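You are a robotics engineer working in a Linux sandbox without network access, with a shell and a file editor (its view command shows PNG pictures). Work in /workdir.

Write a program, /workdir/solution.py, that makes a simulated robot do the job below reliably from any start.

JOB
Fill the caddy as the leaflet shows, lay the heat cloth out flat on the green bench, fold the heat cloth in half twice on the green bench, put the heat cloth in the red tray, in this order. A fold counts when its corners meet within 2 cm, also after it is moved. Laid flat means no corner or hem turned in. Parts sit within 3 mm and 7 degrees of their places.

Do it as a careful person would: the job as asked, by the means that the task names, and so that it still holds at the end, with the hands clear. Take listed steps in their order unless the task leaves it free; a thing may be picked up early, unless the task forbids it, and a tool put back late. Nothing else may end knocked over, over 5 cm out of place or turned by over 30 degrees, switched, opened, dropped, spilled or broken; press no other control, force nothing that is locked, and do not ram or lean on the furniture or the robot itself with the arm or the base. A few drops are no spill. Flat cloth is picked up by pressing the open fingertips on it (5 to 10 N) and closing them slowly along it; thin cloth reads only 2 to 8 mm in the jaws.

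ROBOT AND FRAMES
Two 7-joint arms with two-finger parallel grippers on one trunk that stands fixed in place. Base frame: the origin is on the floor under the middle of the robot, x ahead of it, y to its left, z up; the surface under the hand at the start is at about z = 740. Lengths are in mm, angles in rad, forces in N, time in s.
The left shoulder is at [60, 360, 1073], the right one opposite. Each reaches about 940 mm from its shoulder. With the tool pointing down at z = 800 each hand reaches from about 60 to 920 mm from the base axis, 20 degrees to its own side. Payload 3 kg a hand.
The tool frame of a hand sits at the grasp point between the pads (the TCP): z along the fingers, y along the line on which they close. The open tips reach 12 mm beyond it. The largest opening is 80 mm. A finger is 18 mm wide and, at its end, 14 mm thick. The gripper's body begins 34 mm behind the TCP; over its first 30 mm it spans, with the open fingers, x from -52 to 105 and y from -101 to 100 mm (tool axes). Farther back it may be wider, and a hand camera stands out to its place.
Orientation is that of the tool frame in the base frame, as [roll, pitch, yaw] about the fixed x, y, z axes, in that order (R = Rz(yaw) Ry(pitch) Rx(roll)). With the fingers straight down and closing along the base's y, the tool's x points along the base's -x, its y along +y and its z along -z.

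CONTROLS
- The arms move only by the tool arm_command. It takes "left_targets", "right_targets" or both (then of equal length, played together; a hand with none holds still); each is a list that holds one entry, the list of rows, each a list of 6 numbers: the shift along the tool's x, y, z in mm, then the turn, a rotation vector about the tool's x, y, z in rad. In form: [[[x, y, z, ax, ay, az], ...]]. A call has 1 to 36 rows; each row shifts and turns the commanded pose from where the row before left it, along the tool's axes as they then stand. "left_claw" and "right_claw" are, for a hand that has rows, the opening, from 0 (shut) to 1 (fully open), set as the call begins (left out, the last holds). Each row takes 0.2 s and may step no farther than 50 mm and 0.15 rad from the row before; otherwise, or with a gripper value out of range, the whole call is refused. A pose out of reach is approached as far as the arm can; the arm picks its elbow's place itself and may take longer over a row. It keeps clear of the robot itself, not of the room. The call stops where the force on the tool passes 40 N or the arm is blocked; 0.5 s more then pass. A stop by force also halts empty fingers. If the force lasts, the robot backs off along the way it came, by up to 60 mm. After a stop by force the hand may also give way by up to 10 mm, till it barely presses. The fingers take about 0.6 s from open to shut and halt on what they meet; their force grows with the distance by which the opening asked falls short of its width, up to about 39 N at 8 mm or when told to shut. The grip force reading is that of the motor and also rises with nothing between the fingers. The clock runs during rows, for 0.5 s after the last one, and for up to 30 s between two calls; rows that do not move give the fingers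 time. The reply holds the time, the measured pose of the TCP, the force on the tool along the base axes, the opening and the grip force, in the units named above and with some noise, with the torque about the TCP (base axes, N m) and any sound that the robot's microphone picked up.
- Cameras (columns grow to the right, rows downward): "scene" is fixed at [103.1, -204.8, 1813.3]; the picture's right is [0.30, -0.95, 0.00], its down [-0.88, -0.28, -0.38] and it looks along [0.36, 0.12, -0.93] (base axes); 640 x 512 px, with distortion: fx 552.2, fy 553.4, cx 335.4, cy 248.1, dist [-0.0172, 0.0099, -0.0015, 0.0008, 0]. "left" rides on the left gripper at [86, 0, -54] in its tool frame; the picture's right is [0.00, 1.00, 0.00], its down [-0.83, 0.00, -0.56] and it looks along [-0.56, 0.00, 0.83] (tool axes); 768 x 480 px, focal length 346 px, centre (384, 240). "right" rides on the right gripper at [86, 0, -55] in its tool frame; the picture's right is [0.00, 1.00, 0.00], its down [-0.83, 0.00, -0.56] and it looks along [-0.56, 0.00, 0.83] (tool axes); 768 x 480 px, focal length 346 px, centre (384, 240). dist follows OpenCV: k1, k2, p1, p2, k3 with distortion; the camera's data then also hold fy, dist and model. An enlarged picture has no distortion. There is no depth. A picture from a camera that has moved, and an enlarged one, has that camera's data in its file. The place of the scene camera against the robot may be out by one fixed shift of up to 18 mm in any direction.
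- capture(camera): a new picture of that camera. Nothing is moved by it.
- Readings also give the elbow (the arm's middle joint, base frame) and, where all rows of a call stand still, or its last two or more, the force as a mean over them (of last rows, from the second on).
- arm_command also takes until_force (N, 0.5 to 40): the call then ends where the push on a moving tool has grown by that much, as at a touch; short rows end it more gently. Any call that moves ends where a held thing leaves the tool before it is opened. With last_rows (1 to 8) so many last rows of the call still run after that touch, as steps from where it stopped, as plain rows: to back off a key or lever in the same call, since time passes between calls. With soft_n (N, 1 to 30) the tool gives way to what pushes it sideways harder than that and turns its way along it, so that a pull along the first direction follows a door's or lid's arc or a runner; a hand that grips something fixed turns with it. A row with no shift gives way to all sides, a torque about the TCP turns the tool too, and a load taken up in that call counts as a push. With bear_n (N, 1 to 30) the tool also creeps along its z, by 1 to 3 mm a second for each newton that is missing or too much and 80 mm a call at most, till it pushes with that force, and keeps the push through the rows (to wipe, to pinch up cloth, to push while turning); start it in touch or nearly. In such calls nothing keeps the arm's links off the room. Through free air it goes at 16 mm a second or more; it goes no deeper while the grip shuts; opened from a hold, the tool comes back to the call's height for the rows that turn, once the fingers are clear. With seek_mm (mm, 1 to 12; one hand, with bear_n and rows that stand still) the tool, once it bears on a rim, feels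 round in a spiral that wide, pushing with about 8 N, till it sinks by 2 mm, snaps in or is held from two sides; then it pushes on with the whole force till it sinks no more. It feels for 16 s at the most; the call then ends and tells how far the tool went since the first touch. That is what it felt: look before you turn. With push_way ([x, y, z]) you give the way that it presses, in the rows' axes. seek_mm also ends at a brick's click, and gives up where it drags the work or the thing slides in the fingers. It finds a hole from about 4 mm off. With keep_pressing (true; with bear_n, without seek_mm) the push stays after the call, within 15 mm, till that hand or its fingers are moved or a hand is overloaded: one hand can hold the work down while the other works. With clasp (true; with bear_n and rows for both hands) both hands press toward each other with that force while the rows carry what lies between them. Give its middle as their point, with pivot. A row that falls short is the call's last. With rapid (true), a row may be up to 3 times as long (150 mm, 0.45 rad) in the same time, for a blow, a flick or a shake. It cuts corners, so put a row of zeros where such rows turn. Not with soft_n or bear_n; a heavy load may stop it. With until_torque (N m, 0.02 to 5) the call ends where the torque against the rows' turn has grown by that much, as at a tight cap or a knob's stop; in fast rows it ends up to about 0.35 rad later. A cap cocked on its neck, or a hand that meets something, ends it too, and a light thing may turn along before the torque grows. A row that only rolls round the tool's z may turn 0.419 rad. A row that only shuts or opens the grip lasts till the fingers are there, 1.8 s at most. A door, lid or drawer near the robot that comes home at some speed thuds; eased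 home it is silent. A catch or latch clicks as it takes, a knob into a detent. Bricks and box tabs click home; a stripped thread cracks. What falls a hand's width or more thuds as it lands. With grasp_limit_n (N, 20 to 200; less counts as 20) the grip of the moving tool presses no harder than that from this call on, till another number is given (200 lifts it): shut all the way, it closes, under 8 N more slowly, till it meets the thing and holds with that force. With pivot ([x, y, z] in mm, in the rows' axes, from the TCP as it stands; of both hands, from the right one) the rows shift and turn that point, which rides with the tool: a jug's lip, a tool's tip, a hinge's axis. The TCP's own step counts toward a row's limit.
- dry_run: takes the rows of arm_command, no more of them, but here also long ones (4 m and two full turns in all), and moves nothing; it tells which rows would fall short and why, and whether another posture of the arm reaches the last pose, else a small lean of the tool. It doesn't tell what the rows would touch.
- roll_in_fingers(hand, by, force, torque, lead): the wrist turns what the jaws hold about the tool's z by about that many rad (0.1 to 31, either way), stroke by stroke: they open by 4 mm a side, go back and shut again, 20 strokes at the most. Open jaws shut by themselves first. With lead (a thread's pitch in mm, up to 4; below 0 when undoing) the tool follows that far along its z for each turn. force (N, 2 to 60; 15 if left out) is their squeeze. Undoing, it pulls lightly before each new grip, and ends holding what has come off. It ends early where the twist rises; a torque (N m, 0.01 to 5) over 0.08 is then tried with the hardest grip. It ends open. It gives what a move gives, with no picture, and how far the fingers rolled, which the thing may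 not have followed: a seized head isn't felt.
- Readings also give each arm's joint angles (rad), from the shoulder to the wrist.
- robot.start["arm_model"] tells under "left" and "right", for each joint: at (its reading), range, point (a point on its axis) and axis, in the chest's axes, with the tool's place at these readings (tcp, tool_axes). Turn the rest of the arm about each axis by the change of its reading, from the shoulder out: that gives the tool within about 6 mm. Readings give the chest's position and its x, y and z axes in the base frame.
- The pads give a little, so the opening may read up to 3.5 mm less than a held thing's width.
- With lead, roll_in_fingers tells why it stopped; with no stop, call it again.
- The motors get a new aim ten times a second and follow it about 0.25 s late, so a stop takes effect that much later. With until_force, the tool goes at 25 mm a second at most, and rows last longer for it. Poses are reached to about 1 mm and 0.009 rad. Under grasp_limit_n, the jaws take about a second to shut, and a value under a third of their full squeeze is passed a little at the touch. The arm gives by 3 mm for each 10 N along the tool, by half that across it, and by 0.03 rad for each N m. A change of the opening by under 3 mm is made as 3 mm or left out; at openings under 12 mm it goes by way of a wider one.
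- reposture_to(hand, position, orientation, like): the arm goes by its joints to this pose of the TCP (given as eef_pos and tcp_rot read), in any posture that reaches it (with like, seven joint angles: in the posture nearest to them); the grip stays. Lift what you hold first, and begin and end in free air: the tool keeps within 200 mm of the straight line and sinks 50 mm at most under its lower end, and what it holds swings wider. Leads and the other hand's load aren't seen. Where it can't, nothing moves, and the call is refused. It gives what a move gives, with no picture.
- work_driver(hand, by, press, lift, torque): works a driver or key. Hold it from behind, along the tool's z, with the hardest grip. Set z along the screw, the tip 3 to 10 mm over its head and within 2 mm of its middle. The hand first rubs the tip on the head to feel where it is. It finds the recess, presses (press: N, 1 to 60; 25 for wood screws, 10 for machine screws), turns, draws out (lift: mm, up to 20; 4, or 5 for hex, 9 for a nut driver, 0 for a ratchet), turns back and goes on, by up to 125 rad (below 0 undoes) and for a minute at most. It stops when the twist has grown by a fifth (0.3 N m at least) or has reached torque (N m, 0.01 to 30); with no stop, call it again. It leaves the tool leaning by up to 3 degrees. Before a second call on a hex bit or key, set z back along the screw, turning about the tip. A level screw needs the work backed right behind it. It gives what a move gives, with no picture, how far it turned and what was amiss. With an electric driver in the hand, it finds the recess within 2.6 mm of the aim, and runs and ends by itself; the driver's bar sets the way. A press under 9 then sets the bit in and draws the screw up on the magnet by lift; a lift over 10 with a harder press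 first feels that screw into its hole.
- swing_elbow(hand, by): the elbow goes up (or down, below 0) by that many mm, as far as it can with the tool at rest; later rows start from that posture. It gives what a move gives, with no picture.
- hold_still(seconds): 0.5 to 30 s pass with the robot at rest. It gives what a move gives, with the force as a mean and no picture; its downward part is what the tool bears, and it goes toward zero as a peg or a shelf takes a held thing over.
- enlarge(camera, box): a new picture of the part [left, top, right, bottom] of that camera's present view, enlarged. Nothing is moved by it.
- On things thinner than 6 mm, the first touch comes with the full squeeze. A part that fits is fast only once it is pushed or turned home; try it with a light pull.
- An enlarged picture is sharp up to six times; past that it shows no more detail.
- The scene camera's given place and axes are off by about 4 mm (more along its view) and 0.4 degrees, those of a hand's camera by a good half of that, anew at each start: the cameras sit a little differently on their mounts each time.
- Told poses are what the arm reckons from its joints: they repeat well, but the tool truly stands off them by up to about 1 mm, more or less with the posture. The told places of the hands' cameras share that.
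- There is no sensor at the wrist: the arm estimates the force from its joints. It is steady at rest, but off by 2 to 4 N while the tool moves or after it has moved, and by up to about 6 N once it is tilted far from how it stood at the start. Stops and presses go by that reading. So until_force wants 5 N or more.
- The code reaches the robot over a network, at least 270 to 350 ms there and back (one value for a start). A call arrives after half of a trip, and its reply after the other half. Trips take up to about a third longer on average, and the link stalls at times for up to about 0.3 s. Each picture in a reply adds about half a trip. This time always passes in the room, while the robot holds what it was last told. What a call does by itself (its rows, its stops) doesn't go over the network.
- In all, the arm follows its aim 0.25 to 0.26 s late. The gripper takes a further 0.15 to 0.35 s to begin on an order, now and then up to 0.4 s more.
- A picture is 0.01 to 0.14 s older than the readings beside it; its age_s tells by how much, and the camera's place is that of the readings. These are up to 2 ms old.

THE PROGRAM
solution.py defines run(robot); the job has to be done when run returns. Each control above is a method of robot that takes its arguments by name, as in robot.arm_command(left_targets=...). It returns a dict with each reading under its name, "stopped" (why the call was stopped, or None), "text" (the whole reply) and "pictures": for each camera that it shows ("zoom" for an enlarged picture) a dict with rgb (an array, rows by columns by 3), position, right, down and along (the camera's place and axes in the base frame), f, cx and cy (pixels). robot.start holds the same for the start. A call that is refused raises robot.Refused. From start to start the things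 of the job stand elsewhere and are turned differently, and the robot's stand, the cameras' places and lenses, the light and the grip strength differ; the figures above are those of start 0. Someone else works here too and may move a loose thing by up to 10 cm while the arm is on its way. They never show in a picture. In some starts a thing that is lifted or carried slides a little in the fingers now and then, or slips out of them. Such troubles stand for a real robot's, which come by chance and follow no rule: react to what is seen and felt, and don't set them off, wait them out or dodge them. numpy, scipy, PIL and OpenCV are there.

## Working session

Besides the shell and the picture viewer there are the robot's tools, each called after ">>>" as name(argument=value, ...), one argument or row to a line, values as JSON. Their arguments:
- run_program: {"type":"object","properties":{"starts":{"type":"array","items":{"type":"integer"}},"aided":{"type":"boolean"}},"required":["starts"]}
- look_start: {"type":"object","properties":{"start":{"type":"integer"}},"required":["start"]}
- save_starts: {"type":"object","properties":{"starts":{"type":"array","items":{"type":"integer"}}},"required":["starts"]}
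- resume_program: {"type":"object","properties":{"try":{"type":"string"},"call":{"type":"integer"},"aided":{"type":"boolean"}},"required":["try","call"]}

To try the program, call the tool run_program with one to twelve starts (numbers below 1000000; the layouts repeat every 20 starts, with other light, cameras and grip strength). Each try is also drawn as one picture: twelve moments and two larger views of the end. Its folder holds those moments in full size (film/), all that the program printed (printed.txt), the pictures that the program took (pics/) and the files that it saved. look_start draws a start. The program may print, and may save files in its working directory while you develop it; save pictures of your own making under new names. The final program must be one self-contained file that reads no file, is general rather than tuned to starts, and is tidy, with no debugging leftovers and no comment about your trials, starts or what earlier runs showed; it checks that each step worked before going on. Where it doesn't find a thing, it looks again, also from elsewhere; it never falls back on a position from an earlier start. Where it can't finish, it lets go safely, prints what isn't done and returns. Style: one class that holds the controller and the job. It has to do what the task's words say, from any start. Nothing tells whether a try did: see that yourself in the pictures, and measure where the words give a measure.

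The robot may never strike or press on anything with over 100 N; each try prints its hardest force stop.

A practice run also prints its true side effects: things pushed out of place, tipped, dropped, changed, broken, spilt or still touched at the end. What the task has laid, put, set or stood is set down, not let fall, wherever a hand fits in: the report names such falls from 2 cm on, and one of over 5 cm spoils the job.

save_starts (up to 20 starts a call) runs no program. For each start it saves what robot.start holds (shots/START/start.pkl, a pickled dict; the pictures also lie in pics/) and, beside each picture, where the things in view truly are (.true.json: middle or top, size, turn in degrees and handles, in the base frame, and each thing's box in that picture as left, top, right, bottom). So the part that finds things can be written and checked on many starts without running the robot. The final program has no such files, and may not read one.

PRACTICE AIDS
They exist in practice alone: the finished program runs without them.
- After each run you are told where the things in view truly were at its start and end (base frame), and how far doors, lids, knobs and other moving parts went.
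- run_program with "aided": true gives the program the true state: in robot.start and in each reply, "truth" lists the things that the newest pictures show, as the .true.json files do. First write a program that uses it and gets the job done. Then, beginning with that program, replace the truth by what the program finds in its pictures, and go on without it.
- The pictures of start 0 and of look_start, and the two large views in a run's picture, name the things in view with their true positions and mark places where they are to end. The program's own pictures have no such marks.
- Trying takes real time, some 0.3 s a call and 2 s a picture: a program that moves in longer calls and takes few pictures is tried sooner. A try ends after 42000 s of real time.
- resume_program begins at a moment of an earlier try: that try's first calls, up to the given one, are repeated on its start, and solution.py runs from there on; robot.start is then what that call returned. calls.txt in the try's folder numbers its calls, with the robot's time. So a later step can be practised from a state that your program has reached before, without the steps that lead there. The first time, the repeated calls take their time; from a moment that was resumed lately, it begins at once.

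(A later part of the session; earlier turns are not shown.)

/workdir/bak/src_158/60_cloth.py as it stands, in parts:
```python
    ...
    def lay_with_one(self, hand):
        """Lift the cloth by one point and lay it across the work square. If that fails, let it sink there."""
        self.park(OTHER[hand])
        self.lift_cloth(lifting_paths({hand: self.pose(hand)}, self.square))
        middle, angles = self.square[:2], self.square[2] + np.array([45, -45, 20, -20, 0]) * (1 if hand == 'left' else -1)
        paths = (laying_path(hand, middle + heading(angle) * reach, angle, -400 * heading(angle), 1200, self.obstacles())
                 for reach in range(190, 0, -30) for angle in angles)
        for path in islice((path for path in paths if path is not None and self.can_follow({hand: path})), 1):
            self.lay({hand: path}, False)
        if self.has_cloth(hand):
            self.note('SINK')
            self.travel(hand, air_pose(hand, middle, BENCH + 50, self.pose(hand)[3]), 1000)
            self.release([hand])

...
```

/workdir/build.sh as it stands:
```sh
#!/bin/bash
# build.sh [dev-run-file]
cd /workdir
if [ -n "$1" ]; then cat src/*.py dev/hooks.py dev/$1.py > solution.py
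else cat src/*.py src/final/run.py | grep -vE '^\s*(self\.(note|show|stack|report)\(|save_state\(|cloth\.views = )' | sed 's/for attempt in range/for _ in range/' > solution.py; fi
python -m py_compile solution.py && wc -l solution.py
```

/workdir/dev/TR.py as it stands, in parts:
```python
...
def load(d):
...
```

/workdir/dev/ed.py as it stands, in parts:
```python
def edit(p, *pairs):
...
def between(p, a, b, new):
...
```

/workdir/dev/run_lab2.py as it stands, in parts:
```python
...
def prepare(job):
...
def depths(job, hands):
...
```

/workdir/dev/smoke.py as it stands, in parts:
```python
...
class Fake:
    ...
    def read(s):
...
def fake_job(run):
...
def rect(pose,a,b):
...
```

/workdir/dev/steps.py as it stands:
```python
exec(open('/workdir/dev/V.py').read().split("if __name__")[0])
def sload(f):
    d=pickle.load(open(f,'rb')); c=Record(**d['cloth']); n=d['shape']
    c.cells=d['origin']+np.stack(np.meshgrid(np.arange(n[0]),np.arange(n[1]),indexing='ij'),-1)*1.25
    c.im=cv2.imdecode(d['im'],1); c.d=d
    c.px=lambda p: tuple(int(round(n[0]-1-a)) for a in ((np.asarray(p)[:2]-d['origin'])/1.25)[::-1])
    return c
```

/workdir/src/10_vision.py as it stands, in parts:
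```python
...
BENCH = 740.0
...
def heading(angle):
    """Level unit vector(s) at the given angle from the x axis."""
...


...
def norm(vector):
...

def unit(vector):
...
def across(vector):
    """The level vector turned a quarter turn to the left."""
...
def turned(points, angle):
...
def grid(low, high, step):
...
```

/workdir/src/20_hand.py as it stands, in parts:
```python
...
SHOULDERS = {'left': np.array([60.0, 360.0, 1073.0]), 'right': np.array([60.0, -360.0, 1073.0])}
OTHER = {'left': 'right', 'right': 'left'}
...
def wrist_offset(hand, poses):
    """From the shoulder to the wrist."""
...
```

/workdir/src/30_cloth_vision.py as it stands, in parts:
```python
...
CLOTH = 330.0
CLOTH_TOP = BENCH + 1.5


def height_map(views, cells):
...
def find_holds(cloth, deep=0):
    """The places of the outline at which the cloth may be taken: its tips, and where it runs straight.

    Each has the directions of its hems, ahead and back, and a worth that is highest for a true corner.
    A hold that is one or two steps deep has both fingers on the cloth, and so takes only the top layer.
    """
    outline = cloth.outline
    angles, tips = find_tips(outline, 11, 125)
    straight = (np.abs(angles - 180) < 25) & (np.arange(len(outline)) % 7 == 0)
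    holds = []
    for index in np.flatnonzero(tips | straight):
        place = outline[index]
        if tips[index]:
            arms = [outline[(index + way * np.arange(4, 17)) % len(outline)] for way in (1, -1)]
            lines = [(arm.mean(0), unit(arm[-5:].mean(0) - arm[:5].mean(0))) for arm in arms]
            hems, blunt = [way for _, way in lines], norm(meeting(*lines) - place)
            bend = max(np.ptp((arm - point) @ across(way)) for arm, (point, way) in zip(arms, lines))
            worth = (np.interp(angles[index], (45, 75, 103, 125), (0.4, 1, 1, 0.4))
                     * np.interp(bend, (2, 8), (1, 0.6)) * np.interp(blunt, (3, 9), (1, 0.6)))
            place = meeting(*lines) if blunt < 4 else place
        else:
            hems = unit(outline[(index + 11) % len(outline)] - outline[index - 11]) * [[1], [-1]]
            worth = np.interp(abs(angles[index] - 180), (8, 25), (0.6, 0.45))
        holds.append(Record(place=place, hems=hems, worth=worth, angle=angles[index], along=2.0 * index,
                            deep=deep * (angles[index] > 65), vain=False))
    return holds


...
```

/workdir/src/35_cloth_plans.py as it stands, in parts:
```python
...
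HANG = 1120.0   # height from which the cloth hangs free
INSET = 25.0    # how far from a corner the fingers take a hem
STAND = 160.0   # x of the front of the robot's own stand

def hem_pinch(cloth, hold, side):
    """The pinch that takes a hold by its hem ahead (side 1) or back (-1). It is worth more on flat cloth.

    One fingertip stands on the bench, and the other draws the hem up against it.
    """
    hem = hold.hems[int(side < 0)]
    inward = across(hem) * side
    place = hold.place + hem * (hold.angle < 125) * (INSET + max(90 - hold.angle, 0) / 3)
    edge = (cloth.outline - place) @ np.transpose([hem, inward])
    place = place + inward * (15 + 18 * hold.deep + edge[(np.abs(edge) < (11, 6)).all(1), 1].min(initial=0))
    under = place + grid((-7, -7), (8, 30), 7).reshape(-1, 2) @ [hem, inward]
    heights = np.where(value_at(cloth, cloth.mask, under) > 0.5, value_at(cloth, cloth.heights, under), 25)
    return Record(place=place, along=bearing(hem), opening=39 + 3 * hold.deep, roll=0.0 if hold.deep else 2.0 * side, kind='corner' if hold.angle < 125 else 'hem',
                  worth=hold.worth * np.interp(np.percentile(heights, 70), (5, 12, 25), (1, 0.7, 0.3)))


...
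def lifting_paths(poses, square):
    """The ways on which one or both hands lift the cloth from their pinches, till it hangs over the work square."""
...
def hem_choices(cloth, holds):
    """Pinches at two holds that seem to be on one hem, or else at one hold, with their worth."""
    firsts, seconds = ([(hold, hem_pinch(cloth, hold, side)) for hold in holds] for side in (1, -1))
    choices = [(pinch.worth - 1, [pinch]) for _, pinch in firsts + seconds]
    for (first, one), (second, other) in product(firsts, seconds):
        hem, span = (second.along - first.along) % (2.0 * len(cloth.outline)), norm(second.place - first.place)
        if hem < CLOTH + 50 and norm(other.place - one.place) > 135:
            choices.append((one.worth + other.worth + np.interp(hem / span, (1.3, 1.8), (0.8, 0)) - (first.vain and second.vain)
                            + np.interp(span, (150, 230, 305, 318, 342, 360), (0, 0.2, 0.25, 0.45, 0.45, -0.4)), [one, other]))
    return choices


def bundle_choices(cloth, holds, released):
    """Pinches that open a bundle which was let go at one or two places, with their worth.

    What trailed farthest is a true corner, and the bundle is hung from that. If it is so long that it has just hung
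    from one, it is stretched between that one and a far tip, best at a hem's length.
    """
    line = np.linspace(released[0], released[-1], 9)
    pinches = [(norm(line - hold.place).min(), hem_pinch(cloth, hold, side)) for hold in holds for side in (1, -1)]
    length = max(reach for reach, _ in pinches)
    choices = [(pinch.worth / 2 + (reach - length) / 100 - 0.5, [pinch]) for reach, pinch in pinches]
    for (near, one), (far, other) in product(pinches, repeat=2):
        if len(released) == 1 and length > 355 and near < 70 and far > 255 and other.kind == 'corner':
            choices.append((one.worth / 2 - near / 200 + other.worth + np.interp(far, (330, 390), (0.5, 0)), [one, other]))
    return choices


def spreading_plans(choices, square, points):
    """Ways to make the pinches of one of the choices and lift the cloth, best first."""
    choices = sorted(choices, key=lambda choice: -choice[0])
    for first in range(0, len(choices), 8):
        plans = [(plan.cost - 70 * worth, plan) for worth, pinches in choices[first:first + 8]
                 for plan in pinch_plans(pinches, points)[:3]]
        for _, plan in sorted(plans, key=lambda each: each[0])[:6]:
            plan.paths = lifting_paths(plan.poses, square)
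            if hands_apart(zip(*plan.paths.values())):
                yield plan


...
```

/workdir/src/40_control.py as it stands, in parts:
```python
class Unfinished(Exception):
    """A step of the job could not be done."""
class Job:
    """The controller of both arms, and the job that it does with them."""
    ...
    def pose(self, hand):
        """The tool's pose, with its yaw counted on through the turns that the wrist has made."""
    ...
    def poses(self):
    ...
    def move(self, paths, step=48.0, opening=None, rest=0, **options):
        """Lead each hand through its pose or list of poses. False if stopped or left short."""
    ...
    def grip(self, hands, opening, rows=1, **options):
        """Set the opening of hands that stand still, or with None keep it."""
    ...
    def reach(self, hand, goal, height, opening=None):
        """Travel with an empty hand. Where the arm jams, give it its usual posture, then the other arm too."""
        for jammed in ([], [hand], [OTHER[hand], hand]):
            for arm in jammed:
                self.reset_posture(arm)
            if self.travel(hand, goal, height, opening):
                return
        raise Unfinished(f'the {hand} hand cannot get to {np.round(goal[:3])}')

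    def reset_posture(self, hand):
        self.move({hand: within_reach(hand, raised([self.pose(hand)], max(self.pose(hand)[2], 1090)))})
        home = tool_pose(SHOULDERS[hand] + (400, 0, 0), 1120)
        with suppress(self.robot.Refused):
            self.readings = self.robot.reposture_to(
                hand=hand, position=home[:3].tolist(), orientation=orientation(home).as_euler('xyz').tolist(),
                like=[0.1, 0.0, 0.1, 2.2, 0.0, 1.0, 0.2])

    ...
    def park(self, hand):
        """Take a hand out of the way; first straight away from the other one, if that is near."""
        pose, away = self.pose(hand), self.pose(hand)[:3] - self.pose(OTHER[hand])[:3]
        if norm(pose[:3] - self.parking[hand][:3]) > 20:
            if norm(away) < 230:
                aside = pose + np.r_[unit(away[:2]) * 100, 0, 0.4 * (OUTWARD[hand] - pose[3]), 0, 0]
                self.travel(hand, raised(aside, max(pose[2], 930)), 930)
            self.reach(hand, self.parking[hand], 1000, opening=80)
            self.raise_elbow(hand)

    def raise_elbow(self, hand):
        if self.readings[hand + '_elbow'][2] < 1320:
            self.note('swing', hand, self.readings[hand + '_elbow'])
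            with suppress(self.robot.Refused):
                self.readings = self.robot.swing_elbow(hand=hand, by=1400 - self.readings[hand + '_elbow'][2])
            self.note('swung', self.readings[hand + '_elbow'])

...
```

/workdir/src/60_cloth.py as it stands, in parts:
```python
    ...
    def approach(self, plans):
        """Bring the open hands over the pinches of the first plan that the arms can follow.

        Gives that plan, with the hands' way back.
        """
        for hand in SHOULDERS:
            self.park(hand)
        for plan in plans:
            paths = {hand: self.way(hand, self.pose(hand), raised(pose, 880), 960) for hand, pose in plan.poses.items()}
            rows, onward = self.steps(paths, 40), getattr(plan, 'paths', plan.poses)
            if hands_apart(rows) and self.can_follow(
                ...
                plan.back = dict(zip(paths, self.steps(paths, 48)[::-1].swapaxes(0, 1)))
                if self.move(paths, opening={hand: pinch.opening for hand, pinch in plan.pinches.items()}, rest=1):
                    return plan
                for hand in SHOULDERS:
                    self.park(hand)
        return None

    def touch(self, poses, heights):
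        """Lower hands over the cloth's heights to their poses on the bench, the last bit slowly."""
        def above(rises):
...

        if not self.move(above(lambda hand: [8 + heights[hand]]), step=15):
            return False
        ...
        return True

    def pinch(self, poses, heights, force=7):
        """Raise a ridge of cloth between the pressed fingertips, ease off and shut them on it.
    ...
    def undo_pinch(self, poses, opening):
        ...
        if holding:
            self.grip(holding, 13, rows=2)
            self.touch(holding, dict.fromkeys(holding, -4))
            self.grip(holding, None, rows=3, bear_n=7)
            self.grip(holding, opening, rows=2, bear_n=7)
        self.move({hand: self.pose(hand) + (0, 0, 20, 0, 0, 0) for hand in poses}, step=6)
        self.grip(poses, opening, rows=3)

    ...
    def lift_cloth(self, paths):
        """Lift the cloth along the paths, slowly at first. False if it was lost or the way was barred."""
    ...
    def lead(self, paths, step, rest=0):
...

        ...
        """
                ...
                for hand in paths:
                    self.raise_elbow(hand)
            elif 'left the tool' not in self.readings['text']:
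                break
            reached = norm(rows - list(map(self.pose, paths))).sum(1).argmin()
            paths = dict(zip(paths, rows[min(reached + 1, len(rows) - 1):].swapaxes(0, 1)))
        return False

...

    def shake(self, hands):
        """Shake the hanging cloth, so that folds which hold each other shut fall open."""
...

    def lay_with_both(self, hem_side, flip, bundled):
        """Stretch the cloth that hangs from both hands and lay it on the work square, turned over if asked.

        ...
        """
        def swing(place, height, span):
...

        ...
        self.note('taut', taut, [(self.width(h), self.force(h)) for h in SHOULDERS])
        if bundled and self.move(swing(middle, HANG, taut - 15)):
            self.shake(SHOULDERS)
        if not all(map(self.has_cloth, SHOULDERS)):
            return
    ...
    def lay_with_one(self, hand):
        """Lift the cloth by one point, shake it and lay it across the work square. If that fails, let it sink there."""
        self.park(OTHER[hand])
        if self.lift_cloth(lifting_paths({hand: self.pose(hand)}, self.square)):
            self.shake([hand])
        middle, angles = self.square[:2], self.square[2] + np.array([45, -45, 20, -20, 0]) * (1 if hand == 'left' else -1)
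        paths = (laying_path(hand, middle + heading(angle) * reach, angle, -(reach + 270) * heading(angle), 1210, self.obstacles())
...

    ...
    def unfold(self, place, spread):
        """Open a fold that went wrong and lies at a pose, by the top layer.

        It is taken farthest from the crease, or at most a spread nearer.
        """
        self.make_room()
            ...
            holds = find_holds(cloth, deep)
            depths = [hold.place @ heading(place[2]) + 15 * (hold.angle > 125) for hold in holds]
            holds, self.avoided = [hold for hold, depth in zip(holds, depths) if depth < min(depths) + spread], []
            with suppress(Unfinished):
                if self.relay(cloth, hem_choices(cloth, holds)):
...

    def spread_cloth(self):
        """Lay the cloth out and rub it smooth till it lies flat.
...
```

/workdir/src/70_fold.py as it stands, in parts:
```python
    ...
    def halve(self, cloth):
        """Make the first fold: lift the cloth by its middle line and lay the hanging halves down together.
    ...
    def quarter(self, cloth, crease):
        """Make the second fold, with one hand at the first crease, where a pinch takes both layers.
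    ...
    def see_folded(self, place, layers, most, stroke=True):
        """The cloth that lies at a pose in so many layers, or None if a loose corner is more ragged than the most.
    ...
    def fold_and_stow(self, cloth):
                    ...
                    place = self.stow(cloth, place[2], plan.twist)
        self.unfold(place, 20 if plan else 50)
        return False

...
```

```bash
cd /workdir && cp -r src bak/src_159
cat dev/ed.py | head -20; cat dev/lab_c.py; python - <<'E'
import sys; sys.path.insert(0,'dev')
from ed import *
f='src/60_cloth.py'
between(f,"    def shake(self, hands):","    def lay_with_both(","")
edit(f,("""        if bundled and self.move(swing(middle, HANG, taut - 15)):
            self.shake(SHOULDERS)
""",""),
("Lift the cloth by one point, shake it and lay","Lift the cloth by one point and lay"),
("""        if self.lift_cloth(lifting_paths({hand: self.pose(hand)}, self.square)):
            self.shake([hand])
""","""        self.lift_cloth(lifting_paths({hand: self.pose(hand)}, self.square))
"""),
("""            self.grip(holding, 13, rows=2)
            self.touch(holding, dict.fromkeys(holding, -4))
            self.grip(holding, None, rows=3, bear_n=7)
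            self.grip(holding, opening, rows=2, bear_n=7)
""","""            self.grip(holding, 13, rows=2)
            self.move({hand: self.pose(hand) + (0, 0, 1, 0, 0, 0) for hand in holding}, rest=1)  # a hand that gave way returns
            if self.touch(holding, dict.fromkeys(holding, -4), 2):
                self.grip(holding, None, rows=3, bear_n=7)
                self.grip(holding, opening, rows=2, bear_n=7)
"""),
("def touch(self, poses, heights):","def touch(self, poses, heights, step=15):"),
("[8 + heights[hand]]), step=15)","[8 + heights[hand]]), step=step)"),
("""plan.pinches.items()}, rest=1):
                    return plan""","""plan.pinches.items()}, rest=1):
                    for hand in paths:
                        self.raise_elbow(hand)
                    return plan"""),
("""        It is taken farthest from the crease, or at most a spread nearer.
""","""        One hand takes it farthest from the creases, the other at most a spread nearer.
"""),
("""            depths = [hold.place @ heading(place[2]) + 15 * (hold.angle > 125) for hold in holds]
            holds, self.avoided = [hold for hold, depth in zip(holds, depths) if depth < min(depths) + spread], []
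""","""            depths = np.array([hold.place @ heading(place[2]) + 15 * (hold.angle > 125) for hold in holds])
            for hold, depth in zip(holds, depths - depths.min()):
                hold.vain, hold.inset = depth > 50, 14
            holds, self.avoided = list(compress(holds, depths < depths.min() + spread)), []
"""),
)
edit('src/70_fold.py',("self.unfold(place, 20 if plan else 50)","self.unfold(place, 140 if plan else 50)"))
edit('src/30_cloth_vision.py',("vain=False))","inset=INSET, vain=False))"),("CLOTH_TOP = BENCH + 1.5\n","CLOTH_TOP = BENCH + 1.5\nINSET = 25.0  # how far from a corner the fingers take a hem\n"))
f='src/35_cloth_plans.py'
edit(f,("INSET = 25.0    # how far from a corner the fingers take a hem\n",""),("(INSET + max(90","(hold.inset + max(90"))
between(f,"def bundle_choices(","def spreading_plans(",'''def bundle_choices(cloth, holds, released):
    """Pinches that open a bundle which was let go at one or two places, with their worth.

    What trailed farthest is a true corner. The bundle is stretched between that and the end by which it was held.
    """
    pinches = [(norm(np.subtract(released, hold.place)).min(), hem_pinch(cloth, hold, side)) for hold in holds for side in (1, -1)]
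    length = max(reach for reach, _ in pinches)
    tips = [(pinch.worth / 2 + (reach - length) / 100, pinch) for reach, pinch in pinches]
    return [(worth - 1, [tip]) for worth, tip in tips] + [
        (worth + end.worth / 2 - reach / 200, [end, tip])
        for (worth, tip), (reach, end) in product(tips, pinches) if norm(tip.place - end.place) > 150]


''')
f='src/40_control.py'
edit(f,("""        for jammed in ([], [hand], [OTHER[hand], hand]):""","""        for jammed in ([hand] * (self.winding(hand) > 1.5), [hand], [OTHER[hand], hand]):"""),
("Where the arm jams, give it","Where the arm is wound up or jams, give it"),
("    def reset_posture(self, hand):\n","""    def winding(self, hand):
        \"\"\"How far the upper arm is twisted. Much of that swings the elbow out when the arm is drawn in.\"\"\"
        return abs(self.readings[hand + '_joint angles'][2])

    def reset_posture(self, hand):
"""),
("max(self.pose(hand)[2], 1090)","max(self.pose(hand)[2], 1120)"),
("""            self.reach(hand, self.parking[hand], 1000, opening=80)
            self.raise_elbow(hand)
""","""            self.raise_elbow(hand)
            self.reach(hand, self.parking[hand], 1000, opening=80)
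            if self.winding(hand) > 0.6:
                self.reset_posture(hand)
                self.reach(hand, self.parking[hand], 1000)
"""),
("""        if self.readings[hand + '_elbow'][2] < 1320:
""","""        \"\"\"Swing an elbow that has strayed sideways back to the top.\"\"\"
        sideways = across(unit(wrist_offset(hand, self.pose(hand))[:2]))
        if abs((self.readings[hand + '_elbow'] - SHOULDERS[hand])[:2] @ sideways) > 60:
"""))
E
grep -n "^from\|^import" src/10_vision.py; grep -n "raise_elbow\|park(" src/50_caddy.py; cat dev/run_all.py
```

```text
def edit(p, *pairs):
    p='/workdir/'+(p if '/' in p else 'src/'+p); s=open(p).read()
    for a,b in pairs:
        assert s.count(a)==1,(p,a,s.count(a)); s=s.replace(a,b)
    open(p,'w').write(s)
def between(p, a, b, new):
    p='/workdir/'+(p if '/' in p else 'src/'+p); s=open(p).read(); i=s.index(a); j=s.index(b,i+1) if b else len(s)
    open(p,'w').write(s[:i]+new+s[j:])
# cloth-only lab: parts stay where they stand
DRAWS = (np.inf,)
_room = Job.room_at
def room_at(self, cells):
    r = _room(self, cells)
    for p in (self.loose if self.tray_home is not None else []): r = np.minimum(r, norm(cells - p.pose[:2]) - 25)
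    return r
Job.room_at = room_at
def prepare(job):
    views = job.survey(); job.calibrate_camera()
    job.find_loose(views, list(TUBE_COLOURS + ('candle', 'candle', 'block', 'glue')))
    job.see_tray()
    for hand in SHOULDERS: job.align_camera(hand)
    job.tray_home = job.tray; job.make_room(); save_state(job); job.note('ATTEMPT', 0)
def state(job, tag):
    c = job.see_cloth(job.square[:2]); job.show(c, None, tag)
    job.note('RESULT', tag, round(c.share, 2), is_flat(c), [(f.place.round(), round(f.lack), round(f.height), 'T' * bool(f.tent)) for f in find_flaws(c)] if c.share > 0.9 else ''); return c
def run(robot): guarded(Job(Spy(robot)), body)
START = int(os.getcwd().split('start')[-1]) if 'start' in os.getcwd() else 0
5:from contextlib import suppress
6:from itertools import combinations, islice, product
7:from types import SimpleNamespace as Record
9:import cv2
10:import numpy as np
11:from scipy.ndimage import binary_fill_holes, map_coordinates, minimum_filter1d
12:from scipy.optimize import least_squares
13:from scipy.spatial import KDTree
14:from scipy.spatial.transform import Rotation

LIMIT = 2000
_see = Job.see_cloth
def _limited(self, place):
    if self.readings['t'] > LIMIT + getattr(self, 'grace', 0): raise Unfinished('dev time limit')
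    return _see(self, place)
Job.see_cloth = _limited
_fs = Job.fold_and_stow
def _graced(self, cloth):
    self.grace = 500; r = _fs(self, cloth); self.grace = 0; return r
Job.fold_and_stow = _graced
def body(job):
    try:
        job.fill_caddy(); save_state(job); job.note('CADDY DONE')
        job.tidy_cloth(); job.note('ALL DONE')
    finally: job.clear_hands()
def run(robot): guarded(Job(Spy(robot)), body)
```

```bash
cd /workdir && sed -i 's/^from itertools import combinations, islice, product/from itertools import combinations, compress, islice, product/' src/10_vision.py && cat dev/lab_c.py - > dev/run_lab2.py <<'E'
_see = Job.see_cloth
def _limited(self, place):
    if self.readings['t'] > 1250 + getattr(self, 'grace', 0): raise Unfinished('dev time limit')
    return _see(self, place)
Job.see_cloth = _limited
def body(job):
    prepare(job)
    for attempt in range(3):
        if attempt: job.note('ATTEMPT', attempt)
        cloth = job.spread_cloth(); job.grace = 300
        place = job.halve(cloth)
        if place is not None:
            cloth = job.see_folded(place, 2, 26, stroke=False)
            plan = cloth and job.quarter(cloth, place[2])
            if plan:
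                place = plan.place; job.see_folded(place, 4, 20)
            job.grace = 0
            if attempt < 2: job.unfold(place, 140 if plan else 50)
E
B=run_all Q=1 timeout 500 python dev/smoke.py $(cat dev/layout_runs.txt | tr ' ' '\n' | head -4) 2>&1 | tail -20; cat dev/smoke.py | head -70
```

```text
2553 solution.py
Traceback (most recent call last):
  File "/workdir/dev/smoke.py", line 42, in <module>
    job.slide_tray=slide; job.make_room()
                          ~~~~~~~~~~~~~^^
  File "<string>", line 2372, in make_room
  File "/workdir/dev/smoke.py", line 41, in slide
    asides.append(round(a)); job.see_tray=lambda: setattr(job,'tray',job.tray_home-(0,a,0)); _st(job,a)
                                                                                             ~~~^^^^^^^
  File "<string>", line 2362, in slide_tray
  File "<string>", line 1514, in park
  File "<string>", line 1526, in raise_elbow
AttributeError: 'Fake' object has no attribute 'swing_elbow'
import os,subprocess; subprocess.run(['/workdir/build.sh',os.environ.get('B','run_all')]); os.makedirs('/tmp/smoke',exist_ok=True); os.chdir('/tmp/smoke'); open('log.txt','w')
exec(open('/workdir/dev/steps.py').read()); exec(open('/workdir/solution.py').read())
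PARKED={'left': tool_pose((400, 330), 1080, -40), 'right': tool_pose((400, -350), 1080, 20)}
class Fake:
    Refused=KeyError; start={}
    def __init__(s): s.p={h:PARKED[h].copy() for h in PARKED}; s.w={h:80 for h in PARKED}; s.t=0
    def hold_still(s,**k): return s.read()
    def read(s):
        r=dict(t=s.t,stopped=None,text='')
        for h,p in s.p.items():
            r.update({h+'_eef_pos':p[:3].copy(),h+'_tcp_rot':orientation(p).as_euler('xyz'),h+'_gripper_width':s.w[h],h+'_finger_force':20,h+'_elbow':[0,0,1400],h+'_wrist_force':[0,0,0],h+'_wrist_torque':[0,0,0],
                      h+'_joint angles':[0]*6+[np.radians(p[3]-bearing(wrist_offset(h,p)))*(1 if h=='left' else -1)]})
        return r
    def arm_command(s,**k):
        for h in s.p:
            rows=k.get(h+'_targets',[[]])[0]; assert len(rows)<=36
            for r in rows:
                r=np.array(r); assert norm(r[:3])<=(150 if k.get("rapid") else 50) and norm(r[3:])<=0.15,r
                R=orientation(s.p[h]); e=(R*Rotation.from_rotvec(r[3:])*DOWN.inv()).as_euler('ZYX',degrees=True); e[0]=s.p[h][3]+wrap(e[0]-s.p[h][3]); s.p[h]=np.r_[s.p[h][:3]+R.apply(r[:3]),e]
            if h+'_claw' in k: s.w[h]=max(k[h+'_claw']*80,6)
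            s.t+=0.2*len(rows)
        return s.read()
    def dry_run(s,**k): return dict(text='every row is in reach')
def fake_job(run):
    job=Job.__new__(Job); job.robot=Fake(); job.readings=job.robot.read(); job.parking=PARKED; job.nv=0; job.avoided=[]; job.look=lambda *a: None; vars(job).update(pickle.load(open(f'/workdir/runs/{run}/state.pkl','rb'))); return job
def rect(pose,a,b):
    cells=grid(np.array(pose[:2])-260,np.array(pose[:2])+260,1.25); mask=gap(box(pose,(-a/2,-b/2),(a/2,b/2)),cells)<0
    return Record(cells=cells,mask=mask,heights=np.float32(mask*1.5),outline=outline_of(mask,cells),centre=np.array(pose[:2]),share=a*b/330**2)
Job.show=lambda s,c,p,t='': s.note(t,p and {h:q.round() for h,q in p.poses.items()})
def _cloth_w(s, **k):
    r=_ac(s, **k)
    for h in s.p:
        if s.w[h]==6: s.w[h]=4.8
    return s.read()
_ac=Fake.arm_command; Fake.arm_command=_cloth_w
if __name__=='__main__':
  for run in sys.argv[1:]:
    job=fake_job(run); t=time.time(); job.loose=[]; job.tray=np.array(job.tray if job.tray_home is None else job.tray_home); job.tray_home=job.tray.copy(); job.bench=box((0,0,0),(job.bench[:,0].min(),job.tray[1]-232),job.bench.max(0)); job.truth=lambda: None
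    _st=Job.slide_tray; asides=[]
    def slide(a):
        asides.append(round(a)); job.see_tray=lambda: setattr(job,'tray',job.tray_home-(0,a,0)); _st(job,a)
    job.slide_tray=slide; job.make_room()
    c=rect(job.square,330,330); c.outline=c.outline+0.03*(c.outline-c.centre)[:,::-1]*(1,0)
    job.see_cloth=lambda p: c; job.see_corner=lambda *a: 30; job.released=[]
    h=job.halve(c); q=job.quarter(rect(h,165,330),h[2])
    ok=q and job.stow(rect(np.r_[q.place[:2],q.place[2]+45],165,165),q.place[2],q.twist); job.slide_tray(0)
    print(run[4:],job.tray.round(),'sq',job.square,'half',h.round(),'q',q and (q.place.round(),int(q.twist),*[(a[0],int(p[4]),q.paths[a][2][:2].round(),round(q.cost)) for a,p in q.poses.items()]),q and (ok-job.tray).round(),asides,round(time.time()-t,1))
    if os.environ.get('Q'): continue
    job.make_room(); job.note=lambda *a: None; t=time.time()
    c=rect(job.square,330,305); c.share=.93; res=[]
    job.show=lambda c,p,t='': res.append((t,p and len(p.poses),p and round(p.cost)))
    for f in find_flaws(c): job.rub(c,stroking(f),f.way); f.lack=10; job.rub(c,pressing(f),f.way)
    c=rect(job.square,330,330); job.relay(c,hem_choices(c,find_holds(c)),True); c=rect(job.square+(0,0,45),420,90); job.released=[placed((190,0),job.square+(0,0,45))]; job.relay(c,bundle_choices(c,find_holds(c),job.released))
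    c=rect(job.square+(0,0,45),165,165); job.unfold(job.square,20); print('   ',res,round(time.time()-t,1))
```

```bash
cd /workdir && python - <<'E'
import sys; sys.path.insert(0,'dev')
from ed import *
edit('dev/smoke.py',("h+'_elbow':[0,0,1400]","h+'_elbow':SHOULDERS[h]+(0,0,327)"),
("c=rect(job.square+(0,0,45),165,165); job.unfold(job.square,20)","c=rect(q.place+(0,0,45),168,168); job.unfold(q.place,140)"),
("res.append((t,p and len(p.poses),p and round(p.cost)))","res.append((t,p and len(p.poses),p and round(p.cost),p and round(norm(np.ptp([x[:2] for x in p.poses.values()],axis=0)))))"))
E
B=run_all timeout 550 python dev/smoke.py $(cat dev/layout_runs.txt) 2>&1 | cut -c1-250 | tail -42
```

```text
2553 solution.py
start240 [ 437. -486.    0.] sq [ 490. -190.   20.] half [510. -70.  18.] q (array([ 522., -287.,  200.]), 45, ('r', 22, array([ 722., -588.]), -173)) [  -6.  -18. -134.] [90, 14, 0] 3.3
    [('rub', 2, 1, 225), ('rub', 2, 2, 229), ('rub', 2, 1, 225), ('rub', 2, 2, 230), ('FLIP co1.0 co1.0', 2, 2, 279), ('co1.0 co1.0', 2, 0, 369), ('co1.0 co1.0', 2, 7, 138)] 4.3
start221 [ 542. -435.    0.] sq [530.  10.   0.] half [570. -70.  -2.] q (array([ 617., -168.,  -70.]), -45, ('r', 22, array([260., -40.]), -185)) [  -5.   -4. -135.] [90, 0, 0] 2.8
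    [('rub', 2, 0, 221), ('rub', 2, 0, 170), ('rub', 2, 0, 171), ('rub', 2, 0, 170), ('FLIP co1.0 co1.0', 2, 0, 278), ('co1.0 co1.0', 2, 1, 380), ('co1.0 co1.0', 2, 0, 138)] 3.8
start242 [ 590. -336.    0.] sq [570.   0.   0.] half [610. -70.  -2.] q (array([667., -69., -70.]), -45, ('r', 22, array([310.,  59.]), -170)) [  -5.   -5. -135.] [90, 0, 0] 2.9
    [('rub', 2, 0, 221), ('rub', 2, 0, 170), ('rub', 2, 4, 219), ('rub', 2, 0, 170), ('FLIP co1.0 co1.0', 2, 0, 278), ('co1.0 co1.0', 2, 2, 383), ('co1.0 co1.0', 2, 0, 138)] 4.0
start243 [ 440. -333.    0.] sq [520. -60.   0.] half [490. -70.  -2.] q (array([ 555., -134.,  200.]), 45, ('r', 22, array([ 755., -435.]), -177)) [  -5.  -19. -135.] [90, 14, 0] 3.4
    [('rub', 2, 0, 221), ('rub', 2, 0, 170), ('rub', 2, 0, 171), ('rub', 2, 0, 170), ('FLIP co1.0 co1.0', 2, 0, 278), ('co1.0 co1.0', 2, 1, 380), ('co1.0 co1.0', 2, 0, 138)] 4.4
start244 [ 539. -438.    0.] sq [ 540. -190.    5.] half [ 570. -150.    3.] q (array([ 617., -171.,  -70.]), -45, ('r', 22, array([260., -43.]), -184)) [  -5.   -5. -135.] [90, 0, 0] 3.4
    [('rub', 2, 0, 225), ('rub', 2, 1, 230), ('rub', 2, 0, 170), ('rub', 2, 1, 230), ('FLIP co1.0 co1.0', 2, 1, 279), ('co1.0 co1.0', 2, 0, 380), ('co1.0 co1.0', 2, 0, 138)] 5.1
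start205 [ 539. -384.    0.] sq [ 530. -130.    5.] half [ 570. -150.  -15.] q (array([ 624., -161.,  -65.]), -45, ('r', 22, array([265., -44.]), -174)) [  -6.  -45. -134.] [90, 42, 0] 4.5
    [('rub', 2, 0, 170), ('rub', 2, 1, 230), ('rub', 1, 121, 0), ('rub', 2, 12, 227), ('FLIP co1.0 co1.0', 2, 1, 279), ('co1.0 co1.0', 2, 2, 383), ('co1.0 co1.0', 2, 0, 139)] 5.5
start226 [ 488. -381.    0.] sq [ 530. -130.    5.] half [530. -90.   3.] q (array([ 572., -114.,  -70.]), -45, ('r', 22, array([218.,  14.]), -188)) [  -5.   -5. -135.] [90, 0, 0] 3.4
    [('rub', 2, 0, 225), ('rub', 2, 1, 230), ('rub', 2, 4, 169), ('rub', 2, 1, 230), ('FLIP co1.0 co1.0', 2, 1, 279), ('co1.0 co1.0', 2, 2, 378), ('co1.0 co1.0', 2, 0, 138)] 4.8
start247 [ 440. -432.    0.] sq [ 520. -150.   15.] half [ 510. -150.   13.] q (array([ 555., -233.,  200.]), 45, ('r', 22, array([ 755., -534.]), -177)) [  -5.  -19. -135.] [90, 14, 0] 3.6
    [('rub', 2, 1, 170), ('rub', 2, 1, 171), ('rub', 1, 109, 0), ('rub', 2, 3, 228), ('FLIP co1.0 co1.0', 2, 1, 279), ('co1.0 co1.0', 2, 0, 374), ('co1.0 co1.0', 2, 7, 138)] 5.0
start208 [ 539. -282.    0.] sq [550. -20.   0.] half [570. -10.  -2.] q (array([622., -15., -70.]), -45, ('r', 22, array([265., 113.]), -176)) [  -6.   -4. -135.] [90, 0, 0] 3.6
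    [('rub', 2, 0, 221), ('rub', 2, 0, 170), ('rub', 2, 23, 172), ('rub', 2, 0, 170), ('FLIP co1.0 co1.0', 2, 0, 278), ('co1.0 co1.0', 2, 1, 380), ('co1.0 co1.0', 2, 0, 138)] 4.9
start209 [ 587. -336.    0.] sq [570.   0.   0.] half [610. -70.  -2.] q (array([667., -69., -70.]), -45, ('r', 22, array([310.,  59.]), -170)) [  -4.   -5. -135.] [90, 0, 0] 2.9
    [('rub', 2, 0, 221), ('rub', 2, 0, 170), ('rub', 2, 0, 171), ('rub', 2, 0, 170), ('FLIP co1.0 co1.0', 2, 0, 278), ('co1.0 co1.0', 2, 1, 380), ('co1.0 co1.0', 2, 0, 138)] 4.1
start230 [ 437. -384.    0.] sq [ 530. -110.    0.] half [510. -90.  -2.] q (array([ 552., -185.,  200.]), 45, ('r', 22, array([ 752., -486.]), -177)) [  -5.  -19. -135.] [90, 14, 0] 3.2
    [('rub', 2, 0, 221), ('rub', 2, 0, 170), ('rub', 2, 0, 171), ('rub', 2, 0, 170), ('FLIP co1.0 co1.0', 2, 0, 278), ('co1.0 co1.0', 2, 0, 374), ('co1.0 co1.0', 2, 0, 138)] 3.8
start231 [ 491. -333.    0.] sq [530. -70.   0.] half [510. -70.  -2.] q (array([567., -66., -70.]), -45, ('r', 22, array([215.,  62.]), -188)) [  -5.   -5. -135.] [90, 0, 0] 3.5
    [('rub', 2, 0, 221), ('rub', 2, 0, 170), ('rub', 2, 0, 171), ('rub', 2, 0, 170), ('FLIP co1.0 co1.0', 2, 0, 278), ('co1.0 co1.0', 2, 1, 380), ('co1.0 co1.0', 2, 0, 138)] 4.7
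start252 [ 491. -336.    0.] sq [ 460. -110.    0.] half [490. -70.  -2.] q (array([562., -99., -70.]), -45, ('r', 22, array([212.,  29.]), -186)) [  -5.  -34. -135.] [90, 29, 0] 3.6
    [('rub', 2, 10, 218), ('rub', 2, 0, 170), ('rub', 2, 0, 171), ('rub', 2, 0, 170), ('FLIP co1.0 co1.0', 2, 4, 274), ('co1.0 co1.0', 2, 7, 364), ('co1.0 co1.0', 2, 0, 138)] 4.8
start233 [ 440. -435.    0.] sq [ 480. -140.   20.] half [ 530. -190.   -0.] q (array([ 555., -236.,  200.]), 45, ('r', 22, array([ 755., -537.]), -177)) [  -5.  -19. -135.] [90, 14, 0] 4.3
    [('rub', 2, 6, 221), ('rub', 2, 6, 226), ('rub', 2, 1, 170), ('rub', 2, 2, 230), ('FLIP co1.0 co1.0', 2, 2, 279), ('co1.0 co1.0', 2, 4, 371), ('co1.0 co1.0', 2, 7, 138)] 6.8
start234 [ 542. -387.    0.] sq [530. -80.   0.] half [570. -90.  -2.] q (array([ 622., -120.,  -70.]), -45, ('r', 22, array([265.,   8.]), -188)) [  -4.   -5. -135.] [90, 0, 0] 2.9
    [('rub', 2, 0, 221), ('rub', 2, 0, 170), ('rub', 2, 0, 171), ('rub', 2, 0, 170), ('FLIP co1.0 co1.0', 2, 0, 278), ('co1.0 co1.0', 2, 1, 380), ('co1.0 co1.0', 2, 0, 138)] 3.3
start235 [ 440. -333.    0.] sq [520. -90.   0.] half [510. -70.  -2.] q (array([ 555., -134.,  200.]), 45, ('r', 22, array([ 755., -435.]), -177)) [  -5.  -19. -135.] [90, 14, 0] 3.6
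    [('rub', 2, 0, 221), ('rub', 2, 0, 170), ('rub', 2, 0, 171), ('rub', 2, 0, 170), ('FLIP co1.0 co1.0', 2, 0, 278), ('co1.0 co1.0', 2, 5, 376), ('co1.0 co1.0', 2, 0, 138)] 4.7
start176 [ 542. -384.    0.] sq [ 530. -100.    0.] half [ 570. -110.   -2.] q (array([ 617., -117.,  -70.]), -45, ('r', 22, array([260.,  11.]), -188)) [  -5.   -4. -135.] [90, 0, 0] 2.6
    [('rub', 2, 0, 221), ('rub', 2, 0, 170), ('rub', 2, 0, 171), ('rub', 2, 0, 170), ('FLIP co1.0 co1.0', 2, 0, 278), ('co1.0 co1.0', 2, 2, 372), ('co1.0 co1.0', 2, 0, 138)] 3.6
start257 [ 542. -384.    0.] sq [ 540. -150.    0.] half [ 550. -150.   -2.] q (array([ 620., -165.,  -60.]), -45, ('r', 22, array([260., -59.]), -169)) [  -5.  -49. -135.] [90, 44, 0] 4.4
    [('rub', 2, 11, 228), ('rub', 2, 0, 170), ('rub', 1, 119, 0), ('rub', 2, 6, 225), ('FLIP co1.0 co1.0', 2, 0, 278), ('co1.0 co1.0', 2, 1, 392), ('co1.0 co1.0', 2, 0, 139)] 6.2
start258 [ 491. -336.    0.] sq [ 510. -110.    0.] half [510. -90.  -2.] q (array([562., -99., -70.]), -45, ('r', 22, array([212.,  29.]), -186)) [  -5.  -34. -135.] [90, 29, 0] 3.9
    [('rub', 2, 10, 218), ('rub', 2, 0, 170), ('rub', 2, 4, 219), ('rub', 2, 0, 170), ('FLIP co1.0 co1.0', 2, 0, 278), ('co1.0 co1.0', 2, 3, 378), ('co1.0 co1.0', 2, 0, 138)] 5.1
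start259 [ 590. -384.    0.] sq [580.   0.   0.] half [630. -70.  -2.] q (array([ 672., -117.,  -70.]), -45, ('r', 11, array([315.,   9.]), -158)) [  -6.   -4. -134.] [90, 0, 0] 3.0
    [('rub', 2, 0, 221), ('rub', 2, 0, 170), ('rub', 2, 0, 171), ('rub', 2, 0, 170), ('FLIP co1.0 co1.0', 2, 0, 278), ('co1.0 co1.0', 2, 1, 369), ('co1.0 co1.0', 2, 0, 138)] 4.0
```

```bash
cd /workdir && cat dev/steps.py; cat > dev/UF.py <<'E'
import sys,re,glob
args=sys.argv[1:]; sys.argv=sys.argv[:1]
exec(open('/workdir/dev/smoke.py').read())
for d in sorted(sum((glob.glob(f'/workdir/runs/{r}_start*') for r in args),[])):
    L=open(d+'/log.txt').read().split('\n'); place=None
    for i,l in enumerate(L):
        if 'quarter to' in l: place=np.array(re.search(r'quarter to \[([^\]]*)\]',l)[1].split(),float)
        if 'FOLDED 165' in l and place is not None:
            n=int(L[i+1].split()[2]); s=pickle.load(open(f'{d}/steps/{n:02d}.pkl','rb'))
            c=Record(**s['cloth']); c.cells=grid(s['origin'],s['origin']+521,1.25)[:s['shape'][0],:s['shape'][1]]
            job=fake_job(d.split('/')[-1]); job.truth=lambda: None; job.see_cloth=lambda p:c; job.make_room=lambda: None; res=[]; job.note=lambda *a: None
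            job.show=lambda c,p,t='': res.append((t,p and round(p.cost),p and round(norm(np.ptp([x.place for x in p.pinches.values()],axis=0))),p and [turned(x.place-c.centre,-place[2]).round() for x in p.pinches.values()]))
            job.unfold(place,140); print(d[-12:],l[-30:].split('],')[-1],res); place=None
E
python dev/UF.py 155 158 2>&1 | cut -c1-200
```

```text
exec(open('/workdir/dev/V.py').read().split("if __name__")[0])
def sload(f):
    d=pickle.load(open(f,'rb')); c=Record(**d['cloth']); n=d['shape']
    c.cells=d['origin']+np.stack(np.meshgrid(np.arange(n[0]),np.arange(n[1]),indexing='ij'),-1)*1.25
    c.im=cv2.imdecode(d['im'],1); c.d=d
    c.px=lambda p: tuple(int(round(n[0]-1-a)) for a in ((np.asarray(p)[:2]-d['origin'])/1.25)[::-1])
    return c
2553 solution.py
155_start320  [19]) [('co0.7 co0.5', 10, 139, [array([-85., -11.]), array([ 35., -81.])])]
155_start321  [20]) [('he0.6 co0.6', 20, 148, [array([29., 80.]), array([-22., -58.])])]
155_start322  [21]) [('co0.5 co1.0', 6, 142, [array([24., 84.]), array([-87.,  -6.])])]
155_start323  [28]) [('co0.6 co0.3', 2, 136, [array([-2., 83.]), array([-78., -31.])])]
155_start324  [9]) [('co0.5 co0.9', 6, 141, [array([23., 83.]), array([-87.,  -5.])])]
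155_start325  [20]) [('co0.4 co0.8', 0, 141, [array([-87.,  18.]), array([  8., -86.])])]
155_start325  [20]) [('co0.8 co0.6', 8, 139, [array([21., 84.]), array([-84.,  -8.])])]
155_start326  [9]) [('co0.7 co0.9', 7, 142, [array([16., 85.]), array([-89., -11.])])]
155_start327  [27]) [('co0.9 co0.8', 8, 141, [array([-87.,   5.]), array([ 24., -82.])])]
155_start328  [7]) [('co0.6 co1.0', 6, 142, [array([19., 84.]), array([-88.,  -9.])])]
155_start329  [10]) [('co0.6 co1.0', 6, 142, [array([22., 84.]), array([-88.,  -6.])])]
155_start330  [22]) [('co1.0 co0.5', 9, 137, [array([-88.,  -2.]), array([ 24., -81.])])]
155_start331  [25]) [('co0.8 he0.2', 16, 160, [array([  5., -75.]), array([-10.,  83.])])]
158_start342  [10]) [('co0.5 co1.0', 10, 142, [array([24., 83.]), array([-87.,  -7.])])]
158_start349  [14]) [('co0.4 co0.9', 7, 144, [array([17., 86.]), array([-86., -14.])])]
158_start350  [16]) [('co0.7 co0.5', 9, 138, [array([-85.,   1.]), array([ 26., -81.])])]
158_start355  [27]) [('co0.5 co0.5', 13, 164, [array([ 10., -82.]), array([-27.,  77.])])]
158_start359  [23]) [('co0.3 co1.0', 6, 142, [array([24., 86.]), array([-86.,  -3.])])]
158_start360  [22]) [('co0.8 co0.6', 9, 140, [array([-89.,  -4.]), array([ 29., -80.])])]
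158_start363  [54]) [('co0.8 he0.4', 12, 140, [array([-78.,   8.]), array([ 30., -80.])])]
158_start370  [29]) [('co0.7 co0.7', 9, 145, [array([-91.,   1.]), array([ 28., -82.])])]
```

```bash
cd /workdir && python - <<'E'
import sys; sys.path.insert(0,'dev')
from ed import *
edit('35_cloth_plans.py',("norm(other.place - one.place) > 135:","norm(other.place - one.place) > 110 + first.inset:"))
E
python dev/UF.py 155 158 2>&1 | cut -c1-200 | grep "321\|331\|355"; ./build.sh run_lab2
```

```text
155_start321  [20]) [('co0.3 co0.6', 2, 132, [array([-82.,  24.]), array([ -3., -82.])])]
155_start331  [25]) [('co0.8 he0.2', 16, 160, [array([  5., -75.]), array([-10.,  83.])])]
158_start355  [27]) [('co0.5 co0.4', 4, 125, [array([-7., 81.]), array([-79., -22.])])]
2573 solution.py
```

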